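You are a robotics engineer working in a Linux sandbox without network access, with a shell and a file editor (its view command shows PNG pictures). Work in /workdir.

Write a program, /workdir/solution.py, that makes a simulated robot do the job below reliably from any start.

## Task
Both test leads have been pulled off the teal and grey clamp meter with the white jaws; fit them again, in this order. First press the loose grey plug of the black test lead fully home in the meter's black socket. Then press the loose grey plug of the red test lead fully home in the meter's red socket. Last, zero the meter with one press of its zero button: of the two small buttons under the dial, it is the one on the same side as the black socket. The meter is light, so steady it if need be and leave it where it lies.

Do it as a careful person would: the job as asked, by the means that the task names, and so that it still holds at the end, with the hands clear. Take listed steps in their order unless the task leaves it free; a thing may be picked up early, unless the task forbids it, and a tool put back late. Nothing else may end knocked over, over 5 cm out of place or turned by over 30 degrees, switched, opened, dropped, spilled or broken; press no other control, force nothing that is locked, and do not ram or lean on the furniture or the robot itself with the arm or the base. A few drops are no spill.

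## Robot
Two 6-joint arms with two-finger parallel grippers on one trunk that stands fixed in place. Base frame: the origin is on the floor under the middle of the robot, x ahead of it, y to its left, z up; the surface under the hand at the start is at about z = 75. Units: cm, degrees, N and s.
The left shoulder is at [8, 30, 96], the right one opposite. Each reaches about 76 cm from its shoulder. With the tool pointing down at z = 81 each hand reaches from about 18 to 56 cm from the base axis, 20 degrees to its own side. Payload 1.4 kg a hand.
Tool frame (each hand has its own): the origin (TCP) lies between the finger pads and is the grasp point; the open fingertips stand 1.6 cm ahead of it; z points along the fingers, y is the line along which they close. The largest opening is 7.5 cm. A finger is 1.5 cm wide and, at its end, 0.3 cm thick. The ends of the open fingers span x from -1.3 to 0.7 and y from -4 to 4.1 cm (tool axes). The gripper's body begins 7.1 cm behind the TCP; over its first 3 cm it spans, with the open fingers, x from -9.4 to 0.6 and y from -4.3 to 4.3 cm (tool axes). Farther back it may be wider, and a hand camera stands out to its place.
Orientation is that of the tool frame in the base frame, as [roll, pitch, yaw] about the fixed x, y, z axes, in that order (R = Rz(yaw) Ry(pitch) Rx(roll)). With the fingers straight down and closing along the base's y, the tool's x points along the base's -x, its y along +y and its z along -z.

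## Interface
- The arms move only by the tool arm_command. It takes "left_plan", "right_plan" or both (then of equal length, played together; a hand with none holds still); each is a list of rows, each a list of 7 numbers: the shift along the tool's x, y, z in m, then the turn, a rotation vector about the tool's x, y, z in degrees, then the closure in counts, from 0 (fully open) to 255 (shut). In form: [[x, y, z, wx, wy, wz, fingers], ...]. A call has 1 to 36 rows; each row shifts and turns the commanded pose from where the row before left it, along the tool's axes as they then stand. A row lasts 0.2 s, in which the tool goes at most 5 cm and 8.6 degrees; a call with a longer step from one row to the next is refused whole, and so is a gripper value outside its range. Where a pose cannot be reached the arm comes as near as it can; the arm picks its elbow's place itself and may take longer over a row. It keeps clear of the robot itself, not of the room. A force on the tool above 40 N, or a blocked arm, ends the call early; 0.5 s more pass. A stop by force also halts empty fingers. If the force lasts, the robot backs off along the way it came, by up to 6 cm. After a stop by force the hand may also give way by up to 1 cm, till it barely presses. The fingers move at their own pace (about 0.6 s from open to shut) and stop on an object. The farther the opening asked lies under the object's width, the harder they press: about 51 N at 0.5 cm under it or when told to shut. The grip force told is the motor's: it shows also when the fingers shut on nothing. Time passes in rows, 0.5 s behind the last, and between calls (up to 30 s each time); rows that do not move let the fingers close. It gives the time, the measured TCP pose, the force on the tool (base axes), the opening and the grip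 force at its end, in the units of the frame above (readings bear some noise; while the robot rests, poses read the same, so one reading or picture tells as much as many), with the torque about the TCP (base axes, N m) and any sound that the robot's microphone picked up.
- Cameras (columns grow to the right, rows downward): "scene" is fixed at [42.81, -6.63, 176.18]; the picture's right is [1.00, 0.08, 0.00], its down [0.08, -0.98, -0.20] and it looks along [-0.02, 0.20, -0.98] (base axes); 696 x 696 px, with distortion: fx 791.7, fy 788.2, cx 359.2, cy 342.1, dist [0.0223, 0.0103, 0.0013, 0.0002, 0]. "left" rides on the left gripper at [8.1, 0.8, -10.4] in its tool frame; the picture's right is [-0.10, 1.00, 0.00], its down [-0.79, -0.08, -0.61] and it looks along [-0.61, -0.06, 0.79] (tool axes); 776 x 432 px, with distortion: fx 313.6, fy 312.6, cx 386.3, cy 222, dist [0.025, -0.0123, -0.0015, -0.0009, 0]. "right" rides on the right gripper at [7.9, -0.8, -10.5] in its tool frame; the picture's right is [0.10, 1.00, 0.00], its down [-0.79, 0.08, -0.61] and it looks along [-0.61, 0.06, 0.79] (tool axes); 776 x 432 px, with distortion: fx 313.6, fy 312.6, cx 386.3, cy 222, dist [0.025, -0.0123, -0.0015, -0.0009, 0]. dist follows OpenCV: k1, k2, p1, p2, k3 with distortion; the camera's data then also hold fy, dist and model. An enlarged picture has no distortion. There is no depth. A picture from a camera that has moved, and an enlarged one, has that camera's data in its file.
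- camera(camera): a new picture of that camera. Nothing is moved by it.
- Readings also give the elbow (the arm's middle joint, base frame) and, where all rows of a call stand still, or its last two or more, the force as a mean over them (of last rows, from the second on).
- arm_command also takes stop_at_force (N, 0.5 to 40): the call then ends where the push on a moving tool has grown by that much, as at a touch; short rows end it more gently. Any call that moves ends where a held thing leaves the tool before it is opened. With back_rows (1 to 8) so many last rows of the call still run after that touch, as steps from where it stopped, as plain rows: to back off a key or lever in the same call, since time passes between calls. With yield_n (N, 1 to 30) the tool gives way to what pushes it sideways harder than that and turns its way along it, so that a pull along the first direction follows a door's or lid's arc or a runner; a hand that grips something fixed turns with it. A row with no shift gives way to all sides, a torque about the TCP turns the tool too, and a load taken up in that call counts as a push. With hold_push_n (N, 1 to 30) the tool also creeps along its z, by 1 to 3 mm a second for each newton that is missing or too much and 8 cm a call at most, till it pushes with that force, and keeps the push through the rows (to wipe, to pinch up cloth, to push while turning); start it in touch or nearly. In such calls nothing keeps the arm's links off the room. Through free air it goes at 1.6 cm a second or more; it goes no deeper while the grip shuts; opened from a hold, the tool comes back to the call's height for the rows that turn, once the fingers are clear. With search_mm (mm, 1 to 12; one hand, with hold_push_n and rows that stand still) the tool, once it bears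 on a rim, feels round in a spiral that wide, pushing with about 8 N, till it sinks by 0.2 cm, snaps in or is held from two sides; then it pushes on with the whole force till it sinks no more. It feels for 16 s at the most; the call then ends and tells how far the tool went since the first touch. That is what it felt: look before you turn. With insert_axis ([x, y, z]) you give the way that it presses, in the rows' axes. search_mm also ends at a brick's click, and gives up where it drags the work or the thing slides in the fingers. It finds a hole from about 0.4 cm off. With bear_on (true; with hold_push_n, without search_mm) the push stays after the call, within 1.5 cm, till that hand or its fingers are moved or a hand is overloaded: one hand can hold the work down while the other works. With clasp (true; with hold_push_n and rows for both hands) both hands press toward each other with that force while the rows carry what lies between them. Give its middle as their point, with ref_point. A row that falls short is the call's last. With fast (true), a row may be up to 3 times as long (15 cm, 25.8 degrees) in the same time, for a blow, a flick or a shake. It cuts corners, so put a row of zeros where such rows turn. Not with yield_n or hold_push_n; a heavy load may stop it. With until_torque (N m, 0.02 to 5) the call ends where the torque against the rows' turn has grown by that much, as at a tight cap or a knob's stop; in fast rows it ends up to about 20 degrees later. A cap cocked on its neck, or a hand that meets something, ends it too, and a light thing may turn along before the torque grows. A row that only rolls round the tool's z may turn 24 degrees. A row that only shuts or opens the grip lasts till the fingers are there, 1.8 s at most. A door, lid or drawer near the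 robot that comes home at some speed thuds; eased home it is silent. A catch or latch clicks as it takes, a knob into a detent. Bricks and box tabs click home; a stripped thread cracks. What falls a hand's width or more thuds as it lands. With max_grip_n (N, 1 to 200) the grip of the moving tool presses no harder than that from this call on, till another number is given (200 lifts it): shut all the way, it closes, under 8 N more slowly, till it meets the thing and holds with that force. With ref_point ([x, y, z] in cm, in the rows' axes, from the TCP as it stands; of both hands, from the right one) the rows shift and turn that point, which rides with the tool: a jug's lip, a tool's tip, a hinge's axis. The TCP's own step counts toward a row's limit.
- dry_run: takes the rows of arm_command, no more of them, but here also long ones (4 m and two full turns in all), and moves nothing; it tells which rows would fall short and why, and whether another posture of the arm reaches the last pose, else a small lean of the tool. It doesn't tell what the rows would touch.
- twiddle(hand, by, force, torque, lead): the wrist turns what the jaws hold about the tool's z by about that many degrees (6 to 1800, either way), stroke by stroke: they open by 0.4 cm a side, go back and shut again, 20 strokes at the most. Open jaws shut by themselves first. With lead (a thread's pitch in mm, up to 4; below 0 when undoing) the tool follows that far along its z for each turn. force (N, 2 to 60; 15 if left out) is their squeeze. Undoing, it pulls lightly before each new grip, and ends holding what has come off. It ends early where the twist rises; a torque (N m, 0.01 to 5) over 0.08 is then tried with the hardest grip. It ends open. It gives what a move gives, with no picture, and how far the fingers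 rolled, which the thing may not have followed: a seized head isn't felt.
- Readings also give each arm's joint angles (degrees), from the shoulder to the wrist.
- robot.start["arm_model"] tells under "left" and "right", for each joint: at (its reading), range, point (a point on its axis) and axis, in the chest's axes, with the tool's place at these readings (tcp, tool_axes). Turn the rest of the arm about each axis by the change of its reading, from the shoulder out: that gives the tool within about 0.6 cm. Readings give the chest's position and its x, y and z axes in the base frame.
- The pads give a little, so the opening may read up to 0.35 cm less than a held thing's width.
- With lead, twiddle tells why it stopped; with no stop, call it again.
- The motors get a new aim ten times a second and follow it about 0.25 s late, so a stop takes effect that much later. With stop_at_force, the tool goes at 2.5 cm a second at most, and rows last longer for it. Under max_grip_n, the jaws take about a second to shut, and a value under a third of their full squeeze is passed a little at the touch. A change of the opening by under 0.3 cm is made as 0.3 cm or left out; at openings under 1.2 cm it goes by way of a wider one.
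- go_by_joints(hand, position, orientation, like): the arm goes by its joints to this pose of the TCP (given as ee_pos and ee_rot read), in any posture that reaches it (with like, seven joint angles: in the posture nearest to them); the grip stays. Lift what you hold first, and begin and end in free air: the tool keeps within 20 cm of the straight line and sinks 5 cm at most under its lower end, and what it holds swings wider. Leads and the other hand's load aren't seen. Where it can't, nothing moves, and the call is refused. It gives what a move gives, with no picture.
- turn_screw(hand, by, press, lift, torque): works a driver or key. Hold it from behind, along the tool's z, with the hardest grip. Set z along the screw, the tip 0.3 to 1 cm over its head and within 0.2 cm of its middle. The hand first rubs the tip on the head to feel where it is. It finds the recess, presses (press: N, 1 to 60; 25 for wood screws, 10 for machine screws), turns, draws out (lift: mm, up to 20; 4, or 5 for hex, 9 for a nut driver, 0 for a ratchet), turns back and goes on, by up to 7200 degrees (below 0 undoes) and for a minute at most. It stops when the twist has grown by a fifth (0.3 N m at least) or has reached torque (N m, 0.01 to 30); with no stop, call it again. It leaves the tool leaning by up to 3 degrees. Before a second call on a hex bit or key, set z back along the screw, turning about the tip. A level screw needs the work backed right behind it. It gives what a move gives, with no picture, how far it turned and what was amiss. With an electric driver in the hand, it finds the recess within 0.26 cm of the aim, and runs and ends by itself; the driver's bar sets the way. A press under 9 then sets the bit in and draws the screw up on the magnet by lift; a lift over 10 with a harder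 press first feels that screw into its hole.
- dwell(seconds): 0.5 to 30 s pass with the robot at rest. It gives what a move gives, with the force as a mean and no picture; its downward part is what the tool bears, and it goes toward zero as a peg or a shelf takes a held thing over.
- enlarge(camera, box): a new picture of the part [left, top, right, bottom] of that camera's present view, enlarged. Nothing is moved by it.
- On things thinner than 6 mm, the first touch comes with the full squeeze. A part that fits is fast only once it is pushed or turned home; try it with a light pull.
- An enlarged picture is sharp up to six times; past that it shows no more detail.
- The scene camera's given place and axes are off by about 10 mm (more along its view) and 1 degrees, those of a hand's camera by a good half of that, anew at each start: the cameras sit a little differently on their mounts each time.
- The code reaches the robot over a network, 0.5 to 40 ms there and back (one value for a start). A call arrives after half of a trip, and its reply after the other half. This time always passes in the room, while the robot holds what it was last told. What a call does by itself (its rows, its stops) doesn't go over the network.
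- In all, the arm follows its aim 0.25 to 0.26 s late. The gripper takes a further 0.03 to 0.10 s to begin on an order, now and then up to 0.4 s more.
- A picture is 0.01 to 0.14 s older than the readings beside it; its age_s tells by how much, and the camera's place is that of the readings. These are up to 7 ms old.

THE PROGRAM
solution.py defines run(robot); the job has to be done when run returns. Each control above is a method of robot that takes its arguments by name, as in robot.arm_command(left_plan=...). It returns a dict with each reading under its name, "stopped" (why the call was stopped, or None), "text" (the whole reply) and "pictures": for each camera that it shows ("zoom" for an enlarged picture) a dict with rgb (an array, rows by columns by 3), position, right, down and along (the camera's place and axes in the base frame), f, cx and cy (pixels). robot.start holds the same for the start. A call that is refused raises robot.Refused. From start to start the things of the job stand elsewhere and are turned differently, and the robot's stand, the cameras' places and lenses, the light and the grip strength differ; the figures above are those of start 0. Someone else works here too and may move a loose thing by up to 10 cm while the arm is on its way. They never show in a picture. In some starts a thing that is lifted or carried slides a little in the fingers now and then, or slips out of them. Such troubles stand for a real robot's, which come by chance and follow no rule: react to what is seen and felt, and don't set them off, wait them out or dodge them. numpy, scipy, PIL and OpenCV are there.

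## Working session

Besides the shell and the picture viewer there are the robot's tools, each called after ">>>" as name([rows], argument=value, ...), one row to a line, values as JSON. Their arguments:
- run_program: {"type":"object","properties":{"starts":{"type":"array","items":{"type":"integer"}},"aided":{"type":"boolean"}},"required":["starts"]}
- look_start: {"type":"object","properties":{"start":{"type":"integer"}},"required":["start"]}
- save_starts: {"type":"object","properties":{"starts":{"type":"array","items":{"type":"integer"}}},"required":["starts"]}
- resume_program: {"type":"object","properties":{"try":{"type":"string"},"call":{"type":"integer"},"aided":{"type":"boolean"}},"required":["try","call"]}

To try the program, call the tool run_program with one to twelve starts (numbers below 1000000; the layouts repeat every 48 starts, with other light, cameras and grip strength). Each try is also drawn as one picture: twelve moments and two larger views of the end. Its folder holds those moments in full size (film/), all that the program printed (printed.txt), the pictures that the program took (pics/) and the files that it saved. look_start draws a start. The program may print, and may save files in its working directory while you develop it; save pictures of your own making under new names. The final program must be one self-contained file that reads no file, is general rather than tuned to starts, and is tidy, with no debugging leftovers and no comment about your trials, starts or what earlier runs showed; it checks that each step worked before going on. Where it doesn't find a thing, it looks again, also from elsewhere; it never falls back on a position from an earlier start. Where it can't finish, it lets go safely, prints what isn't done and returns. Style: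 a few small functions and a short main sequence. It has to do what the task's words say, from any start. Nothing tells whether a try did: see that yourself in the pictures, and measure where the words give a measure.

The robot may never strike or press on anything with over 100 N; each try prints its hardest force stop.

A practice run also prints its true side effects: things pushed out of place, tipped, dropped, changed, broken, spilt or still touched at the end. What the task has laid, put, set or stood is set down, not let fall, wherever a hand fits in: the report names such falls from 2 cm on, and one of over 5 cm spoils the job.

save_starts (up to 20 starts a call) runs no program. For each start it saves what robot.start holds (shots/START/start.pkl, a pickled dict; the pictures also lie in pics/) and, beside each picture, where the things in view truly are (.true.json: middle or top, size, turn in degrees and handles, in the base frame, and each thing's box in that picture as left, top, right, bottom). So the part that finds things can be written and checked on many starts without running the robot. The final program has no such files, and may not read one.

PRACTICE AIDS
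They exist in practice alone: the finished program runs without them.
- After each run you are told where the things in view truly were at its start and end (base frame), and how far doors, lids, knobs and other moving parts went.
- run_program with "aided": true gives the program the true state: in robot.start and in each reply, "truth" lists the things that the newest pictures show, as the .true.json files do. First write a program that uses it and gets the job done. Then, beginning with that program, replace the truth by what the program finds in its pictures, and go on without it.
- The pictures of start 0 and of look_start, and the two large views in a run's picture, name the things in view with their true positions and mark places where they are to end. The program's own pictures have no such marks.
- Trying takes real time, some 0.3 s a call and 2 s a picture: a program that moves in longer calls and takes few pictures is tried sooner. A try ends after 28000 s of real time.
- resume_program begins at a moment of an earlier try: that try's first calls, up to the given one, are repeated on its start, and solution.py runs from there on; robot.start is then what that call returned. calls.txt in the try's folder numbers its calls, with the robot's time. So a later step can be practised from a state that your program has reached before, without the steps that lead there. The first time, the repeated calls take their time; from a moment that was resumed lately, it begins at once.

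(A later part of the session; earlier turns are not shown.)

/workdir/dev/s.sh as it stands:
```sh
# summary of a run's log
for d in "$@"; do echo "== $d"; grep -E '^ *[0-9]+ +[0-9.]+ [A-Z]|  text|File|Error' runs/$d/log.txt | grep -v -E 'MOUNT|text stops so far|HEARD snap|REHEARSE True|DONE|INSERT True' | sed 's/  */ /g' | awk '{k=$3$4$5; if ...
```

>>> run_program(starts=[0,2,3,6,7,8,12,13])

```text
start 0: the program ran to its end; ended at 804 s after 501 calls; force stops 0; side effects: meter red plug is still touched; picture: runs/017_start0/film.png
truly, at the start (base frame, cm): black meter plug middle [39.6, 15.1, 76.4], turned 6.0 degrees; clamp meter middle [64.2, -0.9, 76.9], turned -93.0 degrees; red meter plug middle [40.0, 8.5, 75.6], turned 89.0 degrees; meter zero button middle [57.8, 0.6, 78.6], slid to -0.0 (shut 0.0, open 0.1); needle post six middle [39.5, -35.5, 78.7], turned to 0.0 degrees (shut 0.0, open 25.0); needle post seven middle [38.1, -35.4, 78.7], turned to 0.0 degrees (shut 0.0, open 25.0); probe needle four middle [42.2, -35.4, 78.9], slid to 0.0 (shut 0.0, open 1.2); needle point three middle [44.6, -33.0, 78.8], turned to 0.2 degrees (shut 0.0, open -6.0); needle post five middle [40.9, -35.5, 78.7], turned to 0.0 degrees (shut 0.0, open 25.0); circuit board middle [43.6, -26.6, 78.6], turned 177.0 degrees; needle post four middle [42.4, -35.7, 78.7], turned to 0.0 degrees (shut 0.0, open 25.0); probe station middle [42.8, -30.5, 76.4], turned 176.0 degrees; board holder middle [43.6, -26.6, 77.9], turned 177.0 degrees; needle point two middle [45.9, -33.2, 78.8], turned to 0.2 degrees (shut 0.0, open -6.0); needle post three middle [43.9, -35.8, 78.7], turned to 0.0 degrees (shut 0.0, open 25.0); needle point one middle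 [46.9, -33.2, 78.8], turned to 0.2 degrees (shut 0.0, open -6.0)
truly, at the end (base frame, cm): black meter plug middle [54.9, 1.7, 80.0], turned 36.0 degrees; clamp meter middle [64.1, -1.1, 77.0], turned -93.0 degrees; red meter plug middle [42.0, -7.3, 80.9], turned -97.0 degrees; meter zero button middle [57.7, 0.4, 78.5], slid to -0.0 (shut 0.0, open 0.1); black meter lead middle [39.3, -1.7, 72.6]; debug adapter middle [51.6, -11.3, 76.4], turned -180.0 degrees; black test probe middle [41.0, -16.7, 75.6], turned -85.0 degrees; red meter lead middle [35.8, -6.3, 71.6]; ribbon cable middle [51.4, -13.7, 76.4], turned to -0.1 degrees (shut 0.0, open 80.0); blue hook-up wire middle [46.3, -18.4, 78.1]; red hook-up wire middle [46.8, -18.6, 78.3]; black hook-up wire middle [47.0, -18.6, 78.0]; ribbon cable middle [51.4, -15.4, 76.6], turned to -0.0 degrees (shut 0.0, open 80.0); orange hook-up wire middle [47.5, -18.8, 77.7]; red test probe middle [38.1, -18.0, 75.6], turned -87.0 degrees; teal hook-up wire middle [47.8, -18.9, 77.4]
truly, parts that move: meter zero button slides from 0 (shut) to 1 (open) mm: -0 at the start, -0 to -0 on the way, -0 at the end; needle post six turns from 0 (shut) to 25 (open) degrees: 0 at the start, 0 to 0 on the way, 0 at the end; needle post seven turns from 0 (shut) to 25 (open) degrees: 0 at the start, 0 to 0 on the way, 0 at the end; probe needle four slides from 0 (shut) to 12 (open) mm: 0 at the start, 0 to 0 on the way, 0 at the end; needle point three turns from 0 (shut) to -6 (open) degrees: 0.2 at the start, 0.2 to 0.2 on the way, 0.2 at the end; needle post five turns from 0 (shut) to 25 (open) degrees: 0 at the start, 0 to 0 on the way, 0 at the end; needle post four turns from 0 (shut) to 25 (open) degrees: 0 at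 the start, 0 to 0 on the way, 0 at the end; needle point two turns from 0 (shut) to -6 (open) degrees: 0.2 at the start, 0.2 to 0.2 on the way, 0.2 at the end

start 2: the program ran to its end; ended at 237 s after 149 calls; force stops 0; side effects: none; picture: runs/017_start2/film.png
truly, at the start (base frame, cm): black meter plug middle [39.1, -2.8, 76.0], turned 10.0 degrees; clamp meter middle [55.7, -4.1, 76.7], turned -120.0 degrees; red meter plug middle [29.9, -10.5, 75.8], turned -127.0 degrees; meter zero button middle [50.7, 0.1, 78.4], slid to -0.0 (shut 0.0, open 0.1); circuit board middle [38.6, -31.6, 78.6], turned 177.0 degrees; board holder middle [38.6, -31.6, 77.9], turned 177.0 degrees; red hook-up wire middle [41.8, -23.6, 78.3]; needle point three middle [39.6, -38.0, 78.8], turned to 0.2 degrees (shut 0.0, open -6.0); needle point two middle [40.9, -38.2, 78.8], turned to 0.2 degrees (shut 0.0, open -6.0); black hook-up wire middle [42.0, -23.6, 78.0]; needle point one middle [41.9, -38.2, 78.8], turned to 0.2 degrees (shut 0.0, open -6.0); blue hook-up wire middle [41.3, -23.4, 78.1]; probe station middle [37.8, -35.5, 76.4], turned 176.0 degrees; orange hook-up wire middle [42.5, -23.8, 77.7]; teal hook-up wire middle [42.8, -23.9, 77.4]; channel one scope probe middle [47.8, -36.4, 78.6], turned 176.0 degrees
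truly, at the end (base frame, cm): black meter plug middle [46.3, 3.7, 79.7], turned 86.0 degrees; clamp meter middle [54.0, -4.5, 76.5], turned -128.0 degrees; red meter plug middle [43.9, -0.3, 79.0], turned -119.0 degrees; meter zero button middle [49.6, 0.3, 78.1], slid to -0.0 (shut 0.0, open 0.1); probe needle seven middle [31.8, -44.1, 78.9], slid to 0.0 (shut 0.0, open 1.2); probe needle six middle [33.3, -44.5, 79.0], slid to 0.0 (shut 0.0, open 1.2); probe needle five middle [34.2, -44.4, 78.9], slid to 0.0 (shut 0.0, open 1.2); needle post seven middle [33.1, -40.4, 78.7], turned to 0.0 degrees (shut 0.0, open 25.0); needle post six middle [34.5, -40.5, 78.7], turned to 0.0 degrees (shut 0.0, open 25.0); needle post five middle [35.9, -40.5, 78.7], turned to 0.0 degrees (shut 0.0, open 25.0); probe needle three middle [37.0, -45.6, 79.0], slid to 0.0 (shut 0.0, open 0.4); probe needle four middle [37.2, -40.4, 78.9], slid to 0.0 (shut 0.0, open 1.2); test lead clip middle [38.6, -46.4, 79.7], turned 176.0 degrees; needle post four middle [37.4, -40.7, 78.7], turned to 0.0 degrees (shut 0.0, open 25.0); probe needle two middle [38.8, -45.6, 79.0], slid to 0.0 (shut 0.0, open 0.4); needle post three middle [38.9, -40.8, 78.7], turned to 0.0 degrees (shut 0.0, open 25.0)
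truly, parts that move: meter zero button slides from 0 (shut) to 1 (open) mm: -0 at the start, -0 to 1 on the way, -0 at the end; needle point three turns from 0 (shut) to -6 (open) degrees: 0.2 at the start, 0.2 to 0.2 on the way, 0.2 at the end; needle point two turns from 0 (shut) to -6 (open) degrees: 0.2 at the start, 0.2 to 0.2 on the way, 0.2 at the end; needle point one turns from 0 (shut) to -6 (open) degrees: 0.2 at the start, 0.2 to 0.2 on the way, 0.2 at the end; ribbon cable turns from 0 (shut) to 80 (open) degrees: -0 at the start, -0 to -0 on the way, -0 at the end; ribbon cable turns from 0 (shut) to 80 (open) degrees: -0.1 at the start, -0.1 to -0.1 on the way, -0.1 at the end; ribbon cable turns from 0 (shut) to 80 (open) degrees: 0.2 at the start, 0.2 to 0.2 on the way, 0.2 at the end; probe needle seven slides from 0 (shut) to 12 (open) mm: 0 at the start, 0 to 0 on the way, 0 at the end

start 3: the program ran to its end; ended at 586 s after 294 calls; force stops 0; side effects: none; picture: runs/017_start3/film.png
truly, at the start (base frame, cm): black meter plug middle [34.3, 19.6, 75.9], turned -141.0 degrees; clamp meter middle [61.1, -5.0, 76.7], turned -102.0 degrees; red meter plug middle [35.2, -4.0, 75.6], turned 13.0 degrees; meter zero button middle [55.0, -2.6, 78.4], slid to -0.0 (shut 0.0, open 0.1); circuit board middle [38.6, -31.6, 78.6], turned 177.0 degrees; board holder middle [38.6, -31.6, 77.9], turned 177.0 degrees; red hook-up wire middle [41.8, -23.6, 78.3]; blue hook-up wire middle [41.3, -23.4, 78.1]; black hook-up wire middle [42.0, -23.6, 78.0]; orange hook-up wire middle [42.5, -23.8, 77.7]; needle point three middle [39.6, -38.0, 78.8], turned to 0.2 degrees (shut 0.0, open -6.0); needle point two middle [40.9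, -38.2, 78.8], turned to 0.2 degrees (shut 0.0, open -6.0); teal hook-up wire middle [42.8, -23.9, 77.4]; probe station middle [37.8, -35.5, 76.4], turned 176.0 degrees; needle point one middle [41.9, -38.2, 78.8], turned to 0.2 degrees (shut 0.0, open -6.0); channel one scope probe middle [47.8, -36.4, 78.6], turned 176.0 degrees
truly, at the end (base frame, cm): black meter plug middle [52.9, -2.6, 80.0], turned 134.0 degrees; clamp meter middle [63.9, -5.4, 76.7], turned -97.0 degrees; red meter plug middle [55.7, -5.4, 79.4], turned 26.0 degrees; meter zero button middle [57.6, -3.5, 78.4], slid to -0.0 (shut 0.0, open 0.1); probe needle seven middle [31.8, -44.1, 78.9], slid to 0.0 (shut 0.0, open 1.2); probe needle six middle [33.3, -44.5, 79.0], slid to 0.0 (shut 0.0, open 1.2); probe needle five middle [34.2, -44.4, 78.9], slid to 0.0 (shut 0.0, open 1.2); needle post seven middle [33.1, -40.4, 78.7], turned to 0.0 degrees (shut 0.0, open 25.0); needle post six middle [34.5, -40.5, 78.7], turned to 0.0 degrees (shut 0.0, open 25.0); needle post five middle [35.9, -40.5, 78.7], turned to 0.0 degrees (shut 0.0, open 25.0); probe needle three middle [37.0, -45.6, 79.0], slid to 0.0 (shut 0.0, open 0.4); probe needle four middle [37.2, -40.4, 78.9], slid to 0.0 (shut 0.0, open 1.2); test lead clip middle [38.6, -46.4, 79.7], turned 176.0 degrees; needle post four middle [37.4, -40.7, 78.7], turned to 0.0 degrees (shut 0.0, open 25.0); probe needle two middle [38.8, -45.6, 79.0], slid to 0.0 (shut 0.0, open 0.4); needle post three middle [38.9, -40.8, 78.7], turned to 0.0 degrees (shut 0.0, open 25.0)
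truly, parts that move: meter zero button slides from 0 (shut) to 1 (open) mm: -0 at the start, -0 to 1 on the way, -0 at the end; needle point three turns from 0 (shut) to -6 (open) degrees: 0.2 at the start, 0.2 to 0.2 on the way, 0.2 at the end; needle point two turns from 0 (shut) to -6 (open) degrees: 0.2 at the start, 0.2 to 0.2 on the way, 0.2 at the end; needle point one turns from 0 (shut) to -6 (open) degrees: 0.2 at the start, 0.2 to 0.2 on the way, 0.2 at the end; ribbon cable turns from 0 (shut) to 80 (open) degrees: -0 at the start, -0 to 0.1 on the way, 0.1 at the end; ribbon cable turns from 0 (shut) to 80 (open) degrees: -0.1 at the start, -0.1 to -0.1 on the way, -0.1 at the end; ribbon cable turns from 0 (shut) to 80 (open) degrees: 0.2 at the start, 0.2 to 0.2 on the way, 0.2 at the end; probe needle six slides from 0 (shut) to 12 (open) mm: 0 at the start, 0 to 0 on the way, 0 at the end

start 6: the program ran to its end; ended at 194 s after 138 calls; force stops 0; side effects: none; picture: runs/017_start6/film.png
truly, at the start (base frame, cm): black meter plug middle [30.1, 21.7, 76.4], turned -76.0 degrees; clamp meter middle [56.9, 0.2, 76.6], turned -105.0 degrees; red meter plug middle [28.3, 1.5, 75.8], turned -118.0 degrees; meter zero button middle [50.9, 2.9, 78.4], slid to -0.0 (shut 0.0, open 0.1); needle point three middle [39.6, -33.0, 78.8], turned to 0.2 degrees (shut 0.0, open -6.0); needle point two middle [40.9, -33.2, 78.8], turned to 0.2 degrees (shut 0.0, open -6.0); needle point one middle [41.9, -33.2, 78.8], turned to 0.2 degrees (shut 0.0, open -6.0); circuit board middle [38.6, -26.6, 78.6], turned 177.0 degrees; board holder middle [38.6, -26.6, 77.9], turned 177.0 degrees; probe needle four middle [37.2, -35.4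, 78.9], slid to 0.0 (shut 0.0, open 1.2); needle post three middle [38.9, -35.8, 78.7], turned to 0.0 degrees (shut 0.0, open 25.0); probe station middle [37.8, -30.5, 76.4], turned 176.0 degrees; needle post two middle [40.4, -36.0, 78.7], turned to 0.1 degrees (shut 0.0, open 25.0); needle post four middle [37.4, -35.7, 78.7], turned to 0.0 degrees (shut 0.0, open 25.0); needle post one middle [41.8, -36.2, 78.7], turned to 0.0 degrees (shut 0.0, open 9.0); needle post five middle [35.9, -35.5, 78.7], turned to 0.0 degrees (shut 0.0, open 25.0)
truly, at the end (base frame, cm): black meter plug middle [47.8, 4.9, 80.0], turned 56.0 degrees; clamp meter middle [56.9, 0.1, 76.7], turned -105.0 degrees; red meter plug middle [46.8, -0.4, 79.4], turned -70.0 degrees; meter zero button middle [51.0, 2.8, 78.4], slid to -0.0 (shut 0.0, open 0.1); probe needle seven middle [31.8, -39.1, 78.9], slid to 0.0 (shut 0.0, open 1.2); probe needle six middle [33.3, -39.5, 79.0], slid to 0.0 (shut 0.0, open 1.2); probe needle five middle [34.2, -39.4, 78.9], slid to 0.0 (shut 0.0, open 1.2); probe needle three middle [37.0, -40.6, 79.0], slid to 0.0 (shut 0.0, open 0.4); needle post seven middle [33.1, -35.4, 78.7], turned to 0.0 degrees (shut 0.0, open 25.0); test lead clip middle [38.6, -41.4, 79.7], turned 176.0 degrees; needle post six middle [34.5, -35.5, 78.7], turned to 0.0 degrees (shut 0.0, open 25.0); red test lead middle [30.2, -52.5, 75.9]; probe needle two middle [38.8, -40.6, 79.0], slid to 0.0 (shut 0.0, open 0.4); needle post five middle [35.9, -35.5, 78.7], turned to 0.0 degrees (shut 0.0, open 25.0); probe needle four middle [37.2, -35.4, 78.9], slid to 0.0 (shut 0.0, open 1.2); needle post four middle [37.4, -35.7, 78.7], turned to 0.0 degrees (shut 0.0, open 25.0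)
truly, parts that move: meter zero button slides from 0 (shut) to 1 (open) mm: -0 at the start, -0 to 1 on the way, -0 at the end; needle point three turns from 0 (shut) to -6 (open) degrees: 0.2 at the start, 0.2 to 0.2 on the way, 0.2 at the end; needle point two turns from 0 (shut) to -6 (open) degrees: 0.2 at the start, 0.2 to 0.2 on the way, 0.2 at the end; needle point one turns from 0 (shut) to -6 (open) degrees: 0.2 at the start, 0.2 to 0.2 on the way, 0.2 at the end; probe needle four slides from 0 (shut) to 12 (open) mm: 0 at the start, 0 to 0 on the way, 0 at the end; needle post three turns from 0 (shut) to 25 (open) degrees: 0 at the start, 0 to 0 on the way, 0 at the end; needle post two turns from 0 (shut) to 25 (open) degrees: 0.1 at the start, 0.1 to 0.1 on the way, 0.1 at the end; needle post four turns from 0 (shut) to 25 (open) degrees: 0 at the start, 0 to 0 on the way, 0 at the end

start 7: the program ran to its end; ended at 236 s after 154 calls; force stops 0; side effects: none; picture: runs/017_start7/film.png
truly, at the start (base frame, cm): black meter plug middle [38.4, -0.1, 76.4], turned -151.0 degrees; clamp meter middle [52.0, -8.5, 78.7], turned -172.0 degrees; red meter plug middle [29.9, -8.3, 75.5], turned 96.0 degrees; meter zero button middle [52.1, -1.7, 79.1], slid to -0.0 (shut 0.0, open 0.1); needle post six middle [39.5, -35.5, 78.7], turned to 0.0 degrees (shut 0.0, open 25.0); needle post seven middle [38.1, -35.4, 78.7], turned to 0.0 degrees (shut 0.0, open 25.0); probe needle four middle [42.2, -35.4, 78.9], slid to 0.0 (shut 0.0, open 1.2); needle post five middle [40.9, -35.5, 78.7], turned to 0.0 degrees (shut 0.0, open 25.0); needle point three middle [44.6, -33.0, 78.8], turned to 0.2 degrees (shut 0.0, open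 -6.0); circuit board middle [43.6, -26.6, 78.6], turned 177.0 degrees; needle post four middle [42.4, -35.7, 78.7], turned to 0.0 degrees (shut 0.0, open 25.0); probe station middle [42.8, -30.5, 76.4], turned 176.0 degrees; board holder middle [43.6, -26.6, 77.9], turned 177.0 degrees; needle point two middle [45.9, -33.2, 78.8], turned to 0.2 degrees (shut 0.0, open -6.0); needle post three middle [43.9, -35.8, 78.7], turned to 0.0 degrees (shut 0.0, open 25.0); needle point one middle [46.9, -33.2, 78.8], turned to 0.2 degrees (shut 0.0, open -6.0)
truly, at the end (base frame, cm): black meter plug middle [50.8, 3.3, 79.7], turned 85.0 degrees; clamp meter middle [51.9, -8.4, 78.7], turned -171.0 degrees; red meter plug middle [47.4, 1.1, 79.4], turned -138.0 degrees; meter zero button middle [52.0, -1.7, 79.1], slid to -0.0 (shut 0.0, open 0.1); probe needle seven middle [36.8, -39.1, 78.9], slid to 0.0 (shut 0.0, open 1.2); probe needle six middle [38.3, -39.5, 79.0], slid to 0.0 (shut 0.0, open 1.2); probe needle five middle [39.2, -39.4, 78.9], slid to 0.0 (shut 0.0, open 1.2); red test lead middle [35.2, -52.5, 75.9]; needle post seven middle [38.1, -35.4, 78.7], turned to 0.0 degrees (shut 0.0, open 25.0); probe needle three middle [42.0, -40.6, 79.0], slid to 0.0 (shut 0.0, open 0.4); needle post six middle [39.5, -35.5, 78.7], turned to 0.0 degrees (shut 0.0, open 25.0); test lead clip middle [43.6, -41.4, 79.7], turned 176.0 degrees; needle post five middle [40.9, -35.5, 78.7], turned to 0.0 degrees (shut 0.0, open 25.0); probe needle two middle [43.8, -40.6, 79.0], slid to 0.01 (shut 0.0, open 0.4); crocodile clip lever middle [41.7, -44.0, 75.7], turned to -0.0 degrees (shut 0.0, open 20.0); probe needle four middle [42.2, -35.4, 78.9], slid to 0.0 (shut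 0.0, open 1.2)
truly, parts that move: meter zero button slides from 0 (shut) to 1 (open) mm: -0 at the start, -0 to 1 on the way, -0 at the end; needle post six turns from 0 (shut) to 25 (open) degrees: 0 at the start, 0 to 0 on the way, 0 at the end; needle post seven turns from 0 (shut) to 25 (open) degrees: 0 at the start, 0 to 0 on the way, 0 at the end; probe needle four slides from 0 (shut) to 12 (open) mm: 0 at the start, 0 to 0 on the way, 0 at the end; needle post five turns from 0 (shut) to 25 (open) degrees: 0 at the start, 0 to 0 on the way, 0 at the end; needle point three turns from 0 (shut) to -6 (open) degrees: 0.2 at the start, 0.2 to 0.2 on the way, 0.2 at the end; needle post four turns from 0 (shut) to 25 (open) degrees: 0 at the start, 0 to 0 on the way, 0 at the end; needle point two turns from 0 (shut) to -6 (open) degrees: 0.2 at the start, 0.2 to 0.2 on the way, 0.2 at the end

start 8: the program ran to its end; ended at 200 s after 144 calls; force stops 0; side effects: none; picture: runs/017_start8/film.png
truly, at the start (base frame, cm): black meter plug middle [39.7, -10.0, 76.4], turned -50.0 degrees; clamp meter middle [56.4, -10.2, 76.5], turned -114.0 degrees; red meter plug middle [31.6, -12.1, 75.8], turned -51.0 degrees; meter zero button middle [51.0, -6.5, 78.1], slid to -0.0 (shut 0.0, open 0.1); red hook-up wire middle [46.8, -28.6, 78.2]; blue hook-up wire middle [46.3, -28.4, 77.9]; circuit board middle [43.6, -36.6, 78.6], turned 177.0 degrees; black hook-up wire middle [47.0, -28.7, 78.0]; board holder middle [43.6, -36.6, 77.9], turned 177.0 degrees; red test probe middle [38.1, -28.0, 75.6], turned -87.0 degrees; black test probe middle [41.0, -26.7, 75.6], turned -85.0 degrees; orange hook-up wire middle [47.5, -28.8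, 77.7]; teal hook-up wire middle [47.8, -28.9, 77.4]; probe station middle [42.8, -40.5, 76.4], turned 176.0 degrees; needle point three middle [44.6, -43.0, 78.8], turned to 0.2 degrees (shut 0.0, open -6.0); ribbon cable middle [52.2, -27.6, 77.0], turned to 0.3 degrees (shut 0.0, open 80.0)
truly, at the end (base frame, cm): black meter plug middle [49.1, -4.8, 79.7], turned -6.0 degrees; clamp meter middle [56.4, -10.2, 76.5], turned -114.0 degrees; red meter plug middle [46.1, -8.9, 79.0], turned -86.0 degrees; meter zero button middle [51.0, -6.5, 78.1], slid to -0.0 (shut 0.0, open 0.1); probe needle seven middle [36.8, -49.1, 78.9], slid to 0.0 (shut 0.0, open 1.2); needle post seven middle [38.1, -45.4, 78.7], turned to 0.0 degrees (shut 0.0, open 25.0); probe needle six middle [38.3, -49.5, 79.0], slid to 0.0 (shut 0.0, open 1.2); probe needle five middle [39.2, -49.4, 78.9], slid to 0.0 (shut 0.0, open 1.2); needle post six middle [39.5, -45.5, 78.7], turned to 0.0 degrees (shut 0.0, open 25.0); needle post five middle [40.9, -45.5, 78.7], turned to 0.0 degrees (shut 0.0, open 25.0); probe needle four middle [42.2, -45.4, 78.9], slid to 0.0 (shut 0.0, open 1.2); probe needle three middle [42.0, -50.6, 79.0], slid to -0.0 (shut 0.0, open 0.4); needle post four middle [42.4, -45.7, 78.7], turned to 0.0 degrees (shut 0.0, open 25.0); test lead clip middle [43.6, -51.4, 79.7], turned 176.0 degrees; needle post three middle [43.9, -45.8, 78.7], turned to 0.0 degrees (shut 0.0, open 25.0); probe needle two middle [43.8, -50.6, 79.0], slid to 0.01 (shut 0.0, open 0.4)
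truly, parts that move: meter zero button slides from 0 (shut) to 1 (open) mm: -0 at the start, -0 to 1 on the way, -0 at the end; needle point three turns from 0 (shut) to -6 (open) degrees: 0.2 at the start, 0.2 to 0.2 on the way, 0.2 at the end; ribbon cable turns from 0 (shut) to 80 (open) degrees: 0.3 at the start, -0.5 to 0.3 on the way, -0.5 at the end; meter hold button slides from 0 (shut) to 1 (open) mm: -0 at the start, -0 to -0 on the way, -0 at the end; meter dial turns from 0 (shut) to 105 (open) degrees: 35 at the start, 35 to 35 on the way, 35 at the end; probe needle seven slides from 0 (shut) to 12 (open) mm: 0 at the start, 0 to 0 on the way, 0 at the end; needle post seven turns from 0 (shut) to 25 (open) degrees: 0 at the start, 0 to 0 on the way, 0 at the end; probe needle six slides from 0 (shut) to 12 (open) mm: 0 at the start, 0 to 0 on the way, 0 at the end

start 12: the program ran to its end; ended at 195 s after 143 calls; force stops 0; side effects: none; picture: runs/017_start12/film.png
truly, at the start (base frame, cm): black meter plug middle [30.9, 14.9, 75.8], turned 151.0 degrees; clamp meter middle [50.8, 8.7, 76.5], turned -10.0 degrees; red meter plug middle [40.3, -9.4, 75.7], turned -149.0 degrees; meter zero button middle [48.5, 2.6, 78.1], slid to -0.0 (shut 0.0, open 0.1); circuit board middle [43.6, -31.6, 78.6], turned 177.0 degrees; board holder middle [43.6, -31.6, 77.9], turned 177.0 degrees; probe station middle [42.8, -35.5, 76.4], turned 176.0 degrees; needle point three middle [44.6, -38.0, 78.8], turned to 0.2 degrees (shut 0.0, open -6.0); red hook-up wire middle [46.8, -23.6, 78.3]; blue hook-up wire middle [46.3, -23.4, 78.1]; needle point two middle [45.9, -38.2, 78.8], turned to 0.2 degrees (shut 0.0, open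 -6.0); black hook-up wire middle [47.0, -23.6, 78.0]; probe needle four middle [42.2, -40.4, 78.9], slid to 0.0 (shut 0.0, open 1.2); needle post seven middle [38.1, -40.4, 78.7], turned to 0.0 degrees (shut 0.0, open 25.0); needle post six middle [39.5, -40.5, 78.7], turned to 0.0 degrees (shut 0.0, open 25.0); needle post five middle [40.9, -40.5, 78.7], turned to 0.0 degrees (shut 0.0, open 25.0)
truly, at the end (base frame, cm): black meter plug middle [47.0, 0.0, 79.7], turned 115.0 degrees; clamp meter middle [50.7, 8.7, 76.5], turned -10.0 degrees; red meter plug middle [50.1, -3.1, 79.0], turned -65.0 degrees; meter zero button middle [48.5, 2.5, 78.1], slid to -0.0 (shut 0.0, open 0.1); probe needle seven middle [36.8, -44.1, 78.9], slid to 0.0 (shut 0.0, open 1.2); probe needle six middle [38.3, -44.5, 79.0], slid to 0.0 (shut 0.0, open 1.2); needle post seven middle [38.1, -40.4, 78.7], turned to 0.0 degrees (shut 0.0, open 25.0); probe needle five middle [39.2, -44.4, 78.9], slid to 0.0 (shut 0.0, open 1.2); needle post six middle [39.5, -40.5, 78.7], turned to 0.0 degrees (shut 0.0, open 25.0); needle post five middle [40.9, -40.5, 78.7], turned to 0.0 degrees (shut 0.0, open 25.0); probe needle three middle [42.0, -45.6, 79.0], slid to 0.0 (shut 0.0, open 0.4); probe needle four middle [42.2, -40.4, 78.9], slid to 0.0 (shut 0.0, open 1.2); test lead clip middle [43.6, -46.4, 79.7], turned 176.0 degrees; needle post four middle [42.4, -40.7, 78.7], turned to 0.0 degrees (shut 0.0, open 25.0); probe needle two middle [43.8, -45.6, 79.0], slid to 0.0 (shut 0.0, open 0.4); red test lead middle [35.2, -57.5, 75.9]
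truly, parts that move: meter zero button slides from 0 (shut) to 1 (open) mm: -0 at the start, -0 to 1 on the way, -0 at the end; needle point three turns from 0 (shut) to -6 (open) degrees: 0.2 at the start, 0.2 to 0.2 on the way, 0.2 at the end; needle point two turns from 0 (shut) to -6 (open) degrees: 0.2 at the start, 0.2 to 0.2 on the way, 0.2 at the end; probe needle four slides from 0 (shut) to 12 (open) mm: 0 at the start, 0 to 0 on the way, 0 at the end; needle post seven turns from 0 (shut) to 25 (open) degrees: 0 at the start, 0 to 0 on the way, 0 at the end; needle post six turns from 0 (shut) to 25 (open) degrees: 0 at the start, 0 to 0 on the way, 0 at the end; needle post five turns from 0 (shut) to 25 (open) degrees: 0 at the start, 0 to 0 on the way, 0 at the end; ribbon cable turns from 0 (shut) to 80 (open) degrees: -0 at the start, -0 to -0 on the way, -0 at the end

start 13: the program ran to its end; ended at 209 s after 145 calls; force stops 0; side effects: none; picture: runs/017_start13/film.png
truly, at the start (base frame, cm): black meter plug middle [36.6, 13.2, 76.3], turned -11.0 degrees; clamp meter middle [52.1, 18.0, 76.7], turned -1.0 degrees; red meter plug middle [37.3, 2.3, 75.5], turned 37.0 degrees; meter zero button middle [50.9, 11.6, 78.5], slid to -0.0 (shut 0.0, open 0.1); needle post seven middle [43.1, -35.4, 78.7], turned to 0.0 degrees (shut 0.0, open 25.0); needle post six middle [44.5, -35.5, 78.7], turned to 0.0 degrees (shut 0.0, open 25.0); needle post five middle [45.9, -35.5, 78.7], turned to 0.0 degrees (shut 0.0, open 25.0); probe needle four middle [47.2, -35.4, 78.9], slid to 0.0 (shut 0.0, open 1.2); probe needle seven middle [41.8, -39.1, 78.9], slid to 0.0 (shut 0.0, open 1.2); needle post four middle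 [47.4, -35.7, 78.7], turned to 0.0 degrees (shut 0.0, open 25.0); probe needle six middle [43.3, -39.5, 79.0], slid to 0.0 (shut 0.0, open 1.2); circuit board middle [48.6, -26.6, 78.6], turned 177.0 degrees; probe station middle [47.8, -30.5, 76.4], turned 176.0 degrees; needle point three middle [49.6, -33.0, 78.8], turned to 0.2 degrees (shut 0.0, open -6.0); probe needle five middle [44.2, -39.4, 78.9], slid to 0.0 (shut 0.0, open 1.2); board holder middle [48.6, -26.6, 77.9], turned 177.0 degrees
truly, at the end (base frame, cm): black meter plug middle [48.1, 8.4, 80.1], turned -156.0 degrees; clamp meter middle [49.9, 19.3, 76.7], turned 1.0 degrees; red meter plug middle [53.1, 9.5, 79.4], turned 29.0 degrees; meter zero button middle [48.9, 12.9, 78.5], slid to -0.0 (shut 0.0, open 0.1); probe needle seven middle [41.8, -39.1, 78.9], slid to 0.0 (shut 0.0, open 1.2); probe needle six middle [43.3, -39.5, 79.0], slid to 0.0 (shut 0.0, open 1.2); probe needle five middle [44.2, -39.4, 78.9], slid to 0.0 (shut 0.0, open 1.2); red test lead middle [40.2, -52.5, 75.9]; needle post seven middle [43.1, -35.4, 78.7], turned to 0.0 degrees (shut 0.0, open 25.0); needle post six middle [44.5, -35.5, 78.7], turned to 0.0 degrees (shut 0.0, open 25.0); probe needle three middle [47.0, -40.6, 79.0], slid to 0.0 (shut 0.0, open 0.4); needle post five middle [45.9, -35.5, 78.7], turned to 0.0 degrees (shut 0.0, open 25.0); test lead clip middle [48.6, -41.4, 79.7], turned 176.0 degrees; probe needle four middle [47.2, -35.4, 78.9], slid to 0.0 (shut 0.0, open 1.2); probe needle two middle [48.8, -40.6, 79.0], slid to 0.0 (shut 0.0, open 0.4); crocodile clip lever middle [46.7, -44.0, 75.7], turned to -0.0 degrees (shut 0.0, open 20.0)
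truly, parts that move: meter zero button slides from 0 (shut) to 1 (open) mm: -0 at the start, -0 to 1 on the way, -0 at the end; needle post seven turns from 0 (shut) to 25 (open) degrees: 0 at the start, 0 to 0 on the way, 0 at the end; needle post six turns from 0 (shut) to 25 (open) degrees: 0 at the start, 0 to 0 on the way, 0 at the end; needle post five turns from 0 (shut) to 25 (open) degrees: 0 at the start, 0 to 0 on the way, 0 at the end; probe needle four slides from 0 (shut) to 12 (open) mm: 0 at the start, 0 to 0 on the way, 0 at the end; probe needle seven slides from 0 (shut) to 12 (open) mm: 0 at the start, 0 to 0 on the way, 0 at the end; needle post four turns from 0 (shut) to 25 (open) degrees: 0 at the start, 0 to 0 on the way, 0 at the end; probe needle six slides from 0 (shut) to 12 (open) mm: 0 at the start, 0 to 0 on the way, 0 at the end
```

```bash
cd /workdir; W=170 N=60 sh dev/s.sh 017_start0 017_start3
```

```text
== 017_start0
 13 11.2 SURVEY [53.48 1.67 78.1 ] z[0.05 0.03 1. ] h-4 [] False
 22 11.2 PLUG black [37.71 16.41 75.01] z[0.03 0. 1. ] h30 anchor [3.95 9.95] free inf ease 32 lacks -inf spots 114
 24 31.9 GRASP right seat [38.84 13.96 75.16] z[0.01 0.07 1. ] h35 cost 3.2 flip 0 h36 t37 r-3 right 0
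 30 42.8 TAKEN 0.99
 37 49.5 CARRY yaw 84 h76 t36 r2
 60 84.6 STOPPED stopped in row 6 (right hand): the arm was blocked; the commanded pose is now the measured one
 60 84.6 text stopped in row 6 (right hand): the arm was blocked; the commanded pose is now the measured one
 60 84.6 PRINT Starting this step again: the right arm has stopped, as stopped in row 6 (right hand): the arm was blocked; the commanded pose is now the measured one.
 60 84.6 BEGIN lay_down
 72 102.5 SURVEY [53.45 1.63 78.1 ] z[0.04 0.03 1. ] h-4 [] False
 81 102.5 PLUG black [44.72 1.49 75.02] z[-0.02 -0.06 1. ] h87 anchor [4.17 8.75] free inf ease -30 lacks -inf spots 116
 83 121.1 GRASP left seat [45.72 -2.94 76.5 ] z[-0.07 0.11 0.99] h87 cost 1.9 flip 1 h-93 t31 r4 right 0
 90 134.9 TAKEN 0.99
107 145.2 PRINT Starting this step again: the meter is not where it was.
107 145.2 BEGIN lay_down
118 181.2 SURVEY [53.45 1.63 78.1 ] z[0.04 0.03 1. ] h-4 [] False
127 181.2 PLUG black [49.54 11.71 75.25] z[-0.71 0.08 0.7 ] h102 anchor [ 0.96 12.96] free inf ease -20 lacks -inf spots 114
129 200.4 GRASP right seat [51.26 10.56 75.59] z[-0.74 0.03 0.68] h108 cost 10.7 flip 0 h116 t17 r-22 right 20
141 216.3 TAKEN 0.99
151 230.2 PRINT Starting this step again: the socket is out of reach with this grasp.
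151 230.2 BEGIN lay_down
162 249.6 SURVEY [53.45 1.63 78.1 ] z[0.04 0.03 1. ] h-4 [] False
171 249.6 PLUG black [44.08 4.73 75.03] z[-0.01 -0.1 1. ] h59 anchor [5.95 6.65] free inf ease -20 lacks -inf spots 117
173 268.1 GRASP left seat [45.48 0.33 76.09] z[-0.08 0.08 0.99] h60 cost 7.1 flip 1 h-120 t31 r6 right 0
181 281.2 TAKEN 0.99
207 307.4 PRINT Starting this step again: the meter is not where it was.
207 307.4 BEGIN lay_down
217 348.9 SURVEY [53.45 1.63 78.1 ] z[0.04 0.03 1. ] h-4 [] False
226 348.9 PLUG black [45.29 1.1 75.02] z[-0.02 -0.06 1. ] h88 anchor [2.95 9.95] free inf ease -21 lacks -inf spots 99
228 367.7 GRASP left seat [46.41 -3.41 76.58] z[-0.07 0.12 0.99] h87 cost 11.2 flip 1 h-92 t32 r4 right 0
235 381.6 TAKEN 0.99
252 391.7 PRINT Starting this step again: the meter is not where it was.
252 391.7 BEGIN lay_down
262 432.7 SURVEY [53.45 1.63 78.1 ] z[0.04 0.03 1. ] h-4 [] False
271 432.7 PLUG black [50.04 11.86 75.38] z[-0.75 -0.45 0.49] h130 anchor [-4.31 14.72] free inf ease -26 lacks -inf spots 117
275 470.6 GRASP left hand over [51.24 8.86 77.78] z[-0.81 -0.4 0.44] h129 cost 28.3 flip 1 h-51 t45 r-0 right 0
281 488.3 TAKEN 0.61
284 492.0 BEGIN hand_over
297 513.9 TAKEN 0.99
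304 524.5 CARRY yaw 84 h86 t41 r3
327 561.5 STOPPED stopped in row 7 (right hand): the arm was blocked; the commanded pose is now the measured one
327 561.5 text stopped in row 7 (right hand): the arm was blocked; the commanded pose is now the measured one
327 561.5 PRINT Starting this step again: the right arm has stopped, as stopped in row 7 (right hand): the arm was blocked; the commanded pose is now the measured one.
327 561.5 BEGIN lay_down
338 579.4 SURVEY [53.42 1.55 78.1 ] z[0.04 0.03 1. ] h-4 [] False
347 579.4 PLUG black [44.06 7.27 75.24] z[-0.66 0.12 0.74] h98 anchor [-1.1 12.78] free inf ease -6 lacks -inf spots 121
349 596.1 GRASP right seat [45.64 5.83 75.72] z[-0.69 0.07 0.72] h104 cost 14.6 flip 0 h111 t15 r-19 right 20
358 610.7 TAKEN 0.99
365 617.5 CARRY yaw 66 h58 t26 r1
380 641.6 PRESS True
384 648.9 SURVEY [53.37 1.44 78.1 ] z[0.04 0.03 1. ] h-4 ['black'] False
393 648.9 PLUG red [38.37 8.82 75.04] z[0.02 0.13 0.99] h59 anchor [4.86 8.81] free inf ease 2 lacks -inf spots 137
395 667.4 GRASP left seat [39.85 5.43 76.25] z[-0.1 0.16 0.98] h59 cost 12.4 flip 1 h-121 t35 r-0 right 10
405 681.1 TAKEN 0.98
412 692.2 CARRY yaw -174 h-2 t27 r-1
445 730.9 STOPPED stopped in row 7 (left hand): the arm was blocked; the commanded pose is now the measured one
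445 730.9 text stopped in row 7 (left hand): the arm was blocked; the commanded pose is now the measured one
445 730.9 PRINT Starting this step again: the left arm has stopped, as stopped in row 7 (left hand): the arm was blocked; the commanded pose is now the measured one.
445 730.9 BEGIN lay_down
455 746.7 SURVEY [53.35 1.47 78.1 ] z[0.04 0.03 1. ] h-4 ['black'] False
== 017_start3
 13 10.3 SURVEY [50.7 -2.29 78.1 ] z[0.07 0.02 1. ] h-12 [] False
 22 10.3 PLUG black [33.99 21.66 75.2 ] z[ 0.16 -0.54 0.83] h-117 anchor [-30.56 9.8 ] free inf ease -93 lacks -inf spots 154
 27 47.3 GRASP left seat [34.58 22.19 75.73] z[ 0.16 -0.59 0.79] h-120 cost 13.7 flip 0 h-107 t13 r-22 right 0
 33 57.6 TAKEN 0.99
 37 60.2 PRINT Starting this step again: the socket is out of reach with this grasp.
 37 60.2 BEGIN lay_down
 48 77.8 SURVEY [50.7 -2.29 78.1 ] z[0.07 0.03 1. ] h-12 [] False
 57 77.8 PLUG black [38.39 17.07 75.22] z[ 0.27 -0.58 0.77] h-119 anchor [-29.23 4.13] free inf ease -81 lacks -inf spots 155
 59 94.9 GRASP right seat [38.4 18.05 77.09] z[ 0.25 -0.63 0.74] h-120 cost 22.6 flip 1 h66 t49 r11 right 20
 67 113.3 TAKEN 0.97
 74 123.9 text right hand out of reach, approached as far as the arm can: row 4 (row 4: the arm can't take that pose from this posture; short by 1.6 cm and 0.0 degrees)
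 74 123.9 PRINT Starting this step again: the right arm has stopped, as a pose is out of reach.
 74 123.9 BEGIN lay_down
 85 140.6 SURVEY [50.7 -2.29 78.1 ] z[0.07 0.03 1. ] h-12 [] False
 94 140.6 PLUG black [46.77 6.6 75.23] z[ 0.11 -0.66 0.75] h-138 anchor [-50.08 7.28] free inf ease -62 lacks -inf spots 173
 96 157.8 GRASP left seat [47.9 6.45 75.88] z[ 0.1 -0.69 0.72] h-140 cost 18.0 flip 1 h44 t52 r7 right 28
102 169.2 TAKEN 0.99
109 177.8 CARRY yaw 156 h-32 t25 r-4
125 199.2 PRESS True
129 207.2 SURVEY [50.74 -2.17 78.1 ] z[0.07 0.03 1. ] h-13 ['black'] False
138 207.2 PLUG red [32.75 -3.55 75.19] z[0.27 0.46 0.85] h-13 anchor [ 0.2 -3.16] free 15 ease -84 lacks -1 spots 190
140 232.8 GRASP right seat [32.82 -2.62 75.61] z[0.26 0.4 0.88] h-14 cost 27.9 flip 0 h-13 t15 r-7 right 20
146 252.5 TAKEN 0.97
162 267.5 CARRY yaw 6 h-11 t23 r0
191 305.8 PRESS True
195 312.6 SURVEY [53.34 -3.56 78.1 ] z[0.06 0.04 1. ] h-7 ['black', 'red'] False
195 312.6 BEGIN zero_meter
208 324.8 PRINT Starting this step again: the meter is not where it was.
210 359.2 SURVEY [53.34 -3.56 78.1 ] z[0.06 0.04 1. ] h-7 ['black', 'red'] False
210 359.2 BEGIN zero_meter
223 371.4 PRINT Starting this step again: the meter is not where it was.
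225 403.8 SURVEY [53.34 -3.56 78.1 ] z[0.06 0.04 1. ] h-7 ['black', 'red'] False
225 403.8 BEGIN zero_meter
238 416.3 PRINT Starting this step again: the meter is not where it was.
240 446.6 SURVEY [53.34 -3.56 78.1 ] z[0.06 0.04 1. ] h-7 ['black', 'red'] False
240 446.6 BEGIN zero_meter
253 456.8 PRINT Starting this step again: the meter is not where it was.
255 488.1 SURVEY [53.34 -3.56 78.1 ] z[0.06 0.04 1. ] h-7 ['black', 'red'] False
255 488.1 BEGIN zero_meter
268 501.1 PRINT Starting this step again: the meter is not where it was.
270 530.6 SURVEY [53.34 -3.56 78.1 ] z[0.06 0.04 1. ] h-7 ['black', 'red'] False
270 530.6 BEGIN zero_meter
290 580.0 HEARD click
291 580.7 PRESS True
292 582.2 HEARD click
294 586.3 SURVEY [53.34 -3.56 78.1 ] z[0.06 0.04 1. ] h-7 ['black', 'red'] True
294 586.3 END
```

```bash
cd /workdir; awk '$1>=30 && $1<=60' runs/017_start0/log.txt | cut -c1-170 | sed 's/  */ /g'; awk '$1>=90 && $1<=107' runs/017_start0/log.txt | cut -c1-170 | sed 's/  */ /g'; cat dev/show.py
```

```text
 30 42.8 move r 3 [37.99 14.04 77.66] h35 t38 r-3 lag [-0.23 -0.23 -0.71] F [-0.2 0.4 2.1] gap 0.99 lee20
 30 42.8 TAKEN 0.99
 31 44.0 move r 3 [38.44 14.18 79.21] h35 t36 r-4 lag [0.3 0.32 0.94] F [-0.2 -0.4 -2.1] gap 0.99 lee23
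 32 44.0 fit right black [38.94 14.38 76.67] z[0.05 0.06 1. ] h31 0.68 32 moved [-0.06 -0. -0.04] 5
 32 44.0 fit right black [39.24 14.54 76.43] z[-0.12 -0.03 0.99] h34 0.50 45 moved [ 0.23 0.16 -0.28] 10
 33 46.8 move r 4 [39.76 15.15 83.33] h35 t36 r-4 lag [0.35 0.32 1.3 ] F [-2.4 -1.4 -3.8] gap 0.99 lee26
 34 46.8 fit right black [40.27 15.29 80.69] z[0. 0.09 1. ] h32 0.80 60 moved [-0.05 -0.04 -0.15] 3
 35 49.5 move r 10 [53.77 2.34 85.3 ] h76 t36 r2 lag [-0.02 -0.08 -0.4 ] F [-13.5 -5.1 -1.5] gap 0.99 lee12
 36 49.5 fit right meter [55.39 -0.35 78.53] z[-0.02 0.04 1. ] h1 0.82 369 moved [ 1.91 -2.02 0.43] 7
 37 49.5 fit right black [53.82 2.82 82.69] z[0.06 0.07 1. ] h78 0.77 56 moved [ 0.02 -0.04 0.04] 4
 37 49.5 CARRY yaw 84 h76 t36 r2
 37 49.5 settle [ 1.45 -2.16 -2.41] 9.2
 38 54.5 move r 9 [55.27 -0.07 83.04] h85 t40 r-2 lag [-0.15 0.12 -0.59] F [-3.6 -1.6 0.1] gap 0.99 lee16
 39 54.5 fit right black [55.42 0.48 80.43] z[-0.03 0.04 1. ] h85 0.84 42 moved [-0.03 -0.07 -0.04] 1
 40 54.5 fit right meter [54.95 -0.16 78.44] z[-0.03 0.03 1. ] h1 0.67 227 moved [-0.44 0.19 -0.09] 0
 41 54.5 fit right meter [54.95 -0.18 78.44] z[-0.03 0.03 1. ] h1 0.69 273 moved [-0.43 0.18 -0.09] 0
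 41 54.5 settle [-0.53 0.39 -0.23] 0.3
 42 59.2 move r 8 [54.58 0.3 82.12] h85 t39 r-1 lag [0.01 0.14 0.1 ] F [4. 1.4 0.2] gap 0.99 lee17
 43 59.2 fit right black [54.7 0.81 79.52] z[-0.02 0.04 1. ] h86 0.74 37 moved [ 0.01 -0.03 0.02] 1
 43 59.2 fit right black [54.7 0.81 79.52] z[-0.02 0.04 1. ] h86 0.74 37 moved [ 0.01 -0.03 0.02] 1
 44 59.2 fit right meter [54.95 -0.08 78.47] z[-0.03 0.03 1. ] h1 0.61 201 moved [-0. 0.1 0.03] 0
 45 59.2 fit right meter [54.95 -0.09 78.48] z[-0.03 0.03 1. ] h1 0.69 265 moved [-0. 0.09 0.04] 0
 45 59.2 settle [0.16 0.14 0.72] 1.0
 46 64.7 move r 8 [54.84 0.46 83.21] h84 t40 r-2 lag [-0.11 0.12 -0.27] F [2.4 0.5 0.9] gap 0.99 lee18
 47 64.7 fit right black [55.01 1.02 80.61] z[-0.03 0.03 1. ] h85 0.89 44 moved [ 0. 0.02 -0.02] 1
 48 64.7 fit right meter [55.01 -0.13 78.47] z[-0.03 0.03 1. ] h1 0.68 223 moved [ 0.07 -0.04 -0.01] 0
 49 64.7 fit right meter [55.01 -0.15 78.47] z[-0.03 0.04 1. ] h1 0.73 287 moved [ 0.06 -0.06 -0.01] 0
 49 64.7 nudge [-0.04 -0.14 -1.32]
 50 68.3 move r 4 [54.8 0.41 82.23] h84 t40 r-2 lag [-0.13 0.03 -0.63] F [1. 0.1 1.2] gap 0.99 lee19
 51 68.3 fit right black [54.99 0.93 79.61] z[-0.04 0.04 1. ] h84 0.73 37 moved [ 0.01 -0.03 -0.02] 1
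 51 68.3 fit right black [54.99 0.93 79.6 ] z[-0.04 0.04 1. ] h84 0.74 38 moved [ 0.01 -0.03 -0.02] 0
 52 68.3 fit right meter [54.98 -0.14 78.41] z[-0.03 0.04 1. ] h1 0.62 202 moved [-0.03 0.01 -0.06] 0
 53 68.3 fit right meter [54.98 -0.16 78.42] z[-0.03 0.04 1. ] h1 0.71 272 moved [-0.03 -0.01 -0.06] 0
 53 68.3 nudge [-0.01 -0.11 -1.52]
 54 73.1 move r 7 [54.84 0.37 81.01] h84 t40 r-3 lag [-0.19 -0.03 -0.94] F [-0.3 -0.4 1.7] gap 0.99 lee20
 55 73.1 fit right black [55.06 0.88 78.51] z[-0.05 0.11 0.99] h83 0.38 16 moved [ 0.01 -0. 0.13] 4
 55 73.1 fit right black [55. -0.5 78.54] z[-0.08 -0.1 0.99] h90 0.37 31 moved [-0.06 -1.38 0.16] 10
 56 73.1 fit right meter [54.91 -0.16 78.37] z[-0.03 0.04 1. ] h1 0.66 193 moved [-0.06 -0.01 -0.05] 0
 57 73.1 fit right meter [54.91 -0.18 78.37] z[-0.03 0.03 1. ] h1 0.72 250 moved [-0.07 -0.02 -0.05] 0
 58 79.8 move r 11 [54.81 0.12 80.74] h84 t39 r-3 lag [-3.05 -2.28 -4.6 ] F [-1.5 0. 6.8] gap 0.99 lee21
 59 82.2 move r 9 [54.61 -0.06 80.54] h83 t39 r-2 lag [-5.47 -4.16 -7.54] F [-5.8 -1.5 12.6] gap 0.99 lee22
 60 84.6 STOPPED stopped in row 6 (right hand): the arm was blocked; the commanded pose is now the measured one
 60 84.6 text stopped in row 6 (right hand): the arm was blocked; the commanded pose is now the measured one
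 60 84.6 PRINT Starting this step again: the right arm has stopped, as stopped in row 6 (right hand): the arm was blocked; the commanded pose is now the measured one.
 60 84.6 BEGIN lay_down
 90 134.9 move l 3 [45.55 -1.82 78.87] h-93 t32 r4 lag [ 0.21 0.25 -0.5 ] F [-1.9 0.8 1.7] gap 0.99 lee35
 90 134.9 TAKEN 0.99
 91 136.0 move l 3 [45.34 -0.56 80.77] h-93 t31 r3 lag [0.5 0.18 0.8 ] F [ 6.2 -4.5 -3.8] gap 0.99 lee34
 92 136.0 fit left black [45.49 -1.09 78.29] z[-0.06 0.12 0.99] h89 0.86 47 moved [ 0.05 0.13 -0.03] 2
 93 137.4 move l 4 [45.32 1.27 84.97] h-93 t31 r3 lag [0.62 0.01 1.08] F [ 0.1 -1.4 -3. ] gap 0.99 lee33
 94 137.4 fit left black [45.46 0.76 82.47] z[-0.05 0.11 0.99] h89 0.83 48 moved [ 0.01 0. -0.02] 0
 95 139.7 move l 8 [53.18 2.58 84.96] h-61 t26 r-4 lag [ 0.46 0.43 -0.15] F [-9.5 4.7 -0.6] gap 0.99 lee12
 96 139.7 fit left meter [55.96 -3.94 78.66] z[0.17 0.11 0.98] h-16 0.29 80 moved [ 2.51 -5.57 0.56] 14
 97 145.2 move l 4 [54.05 2.28 90.58] h-61 t27 r-3 lag [-0.41 0.73 0.23] F [-19.8 10.9 -6.5] gap 0.99 lee-6
102 145.2 fit left meter [60.79 -3.77 79.34] z[-0.01 -0.23 0.97] h-12 0.26 71 moved [-1.6 6.09 1.24] 13
103 145.2 fit left meter [63.39 -3.3 79.71] z[-0.23 0.06 0.97] h-88 0.18 45 moved [-2.49 5.61 1.61] 14
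104 145.2 fit left meter [69.58 -8.65 76.48] z[-0.15 0.22 0.96] h-128 0.13 39 moved [-0.53 1.2 -1.62] 17
105 145.2 fit left meter [ 78.02 -19.63 71.44] z[0.04 0.17 0.98] h-7 0.26 74 moved [ 5.97 -7.3 -6.66] 16
106 145.2 fit left meter [59.22 3.04 82.03] z[ 0.02 -0.71 0.7 ] h47 0.11 19 moved [-2.83 5.68 3.93] 51
107 145.2 fit left meter [57.6 -2.32 79.35] z[0.2 0.02 0.98] h155 0.10 42 moved [0.99 4.16 1.25] 13
107 145.2 PRINT Starting this step again: the meter is not where it was.
107 145.2 BEGIN lay_down
exec(open('/workdir/dev/dbg.py').read())
def getview(l):
    p=dict(l['pic']); p['rgb']=cv2.imdecode(p['rgb'],1)
    v=View(p,l['cast'],l['fix']); v.hidden=list(l['hidden']); v.raw=p['rgb']
    return v
def logof(run): return pickle.load(open(glob.glob(f'/workdir/runs/{run}/log.pkl')[0],'rb'))
def views(run): return {l['n']:l for l in logof(run) if l['tag']=='view'}
def picture(l,marks=True):
    v=getview(l); im=np.ascontiguousarray(v.raw[...,::-1])
    if marks:
        for kind,pose,*_ in l['fits']:
            draw(v,pose,meter_model if kind=='meter' else finger_model(l['gap']) if kind=='finger' else plug_model(kind),im)
        for h in v.hidden: cv2.polylines(im,[np.round(h).astype(np.int32)],True,(255,200,0),1)
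    return im
if __name__=='__main__' and len(sys.argv)>1:
    raw='-r' in sys.argv; args=[a for a in sys.argv[1:] if a!='-r']; ims=[]; labs=[]
    for a in args:
        if not a.isdigit(): run=a; V=views(a); continue
        n=min(V,key=lambda k:abs(k-int(a))); ims.append(picture(V[n],not raw)); labs.append(f'{run} {n}')
    c=2 if len(ims)<=4 else 3
    sheet(ims,c,776 if c==2 else 600,'a',labs)
```

```bash
cd /workdir; python3 dev/show.py 017_start0 53 55 57 96
```

```text
(no output)
```

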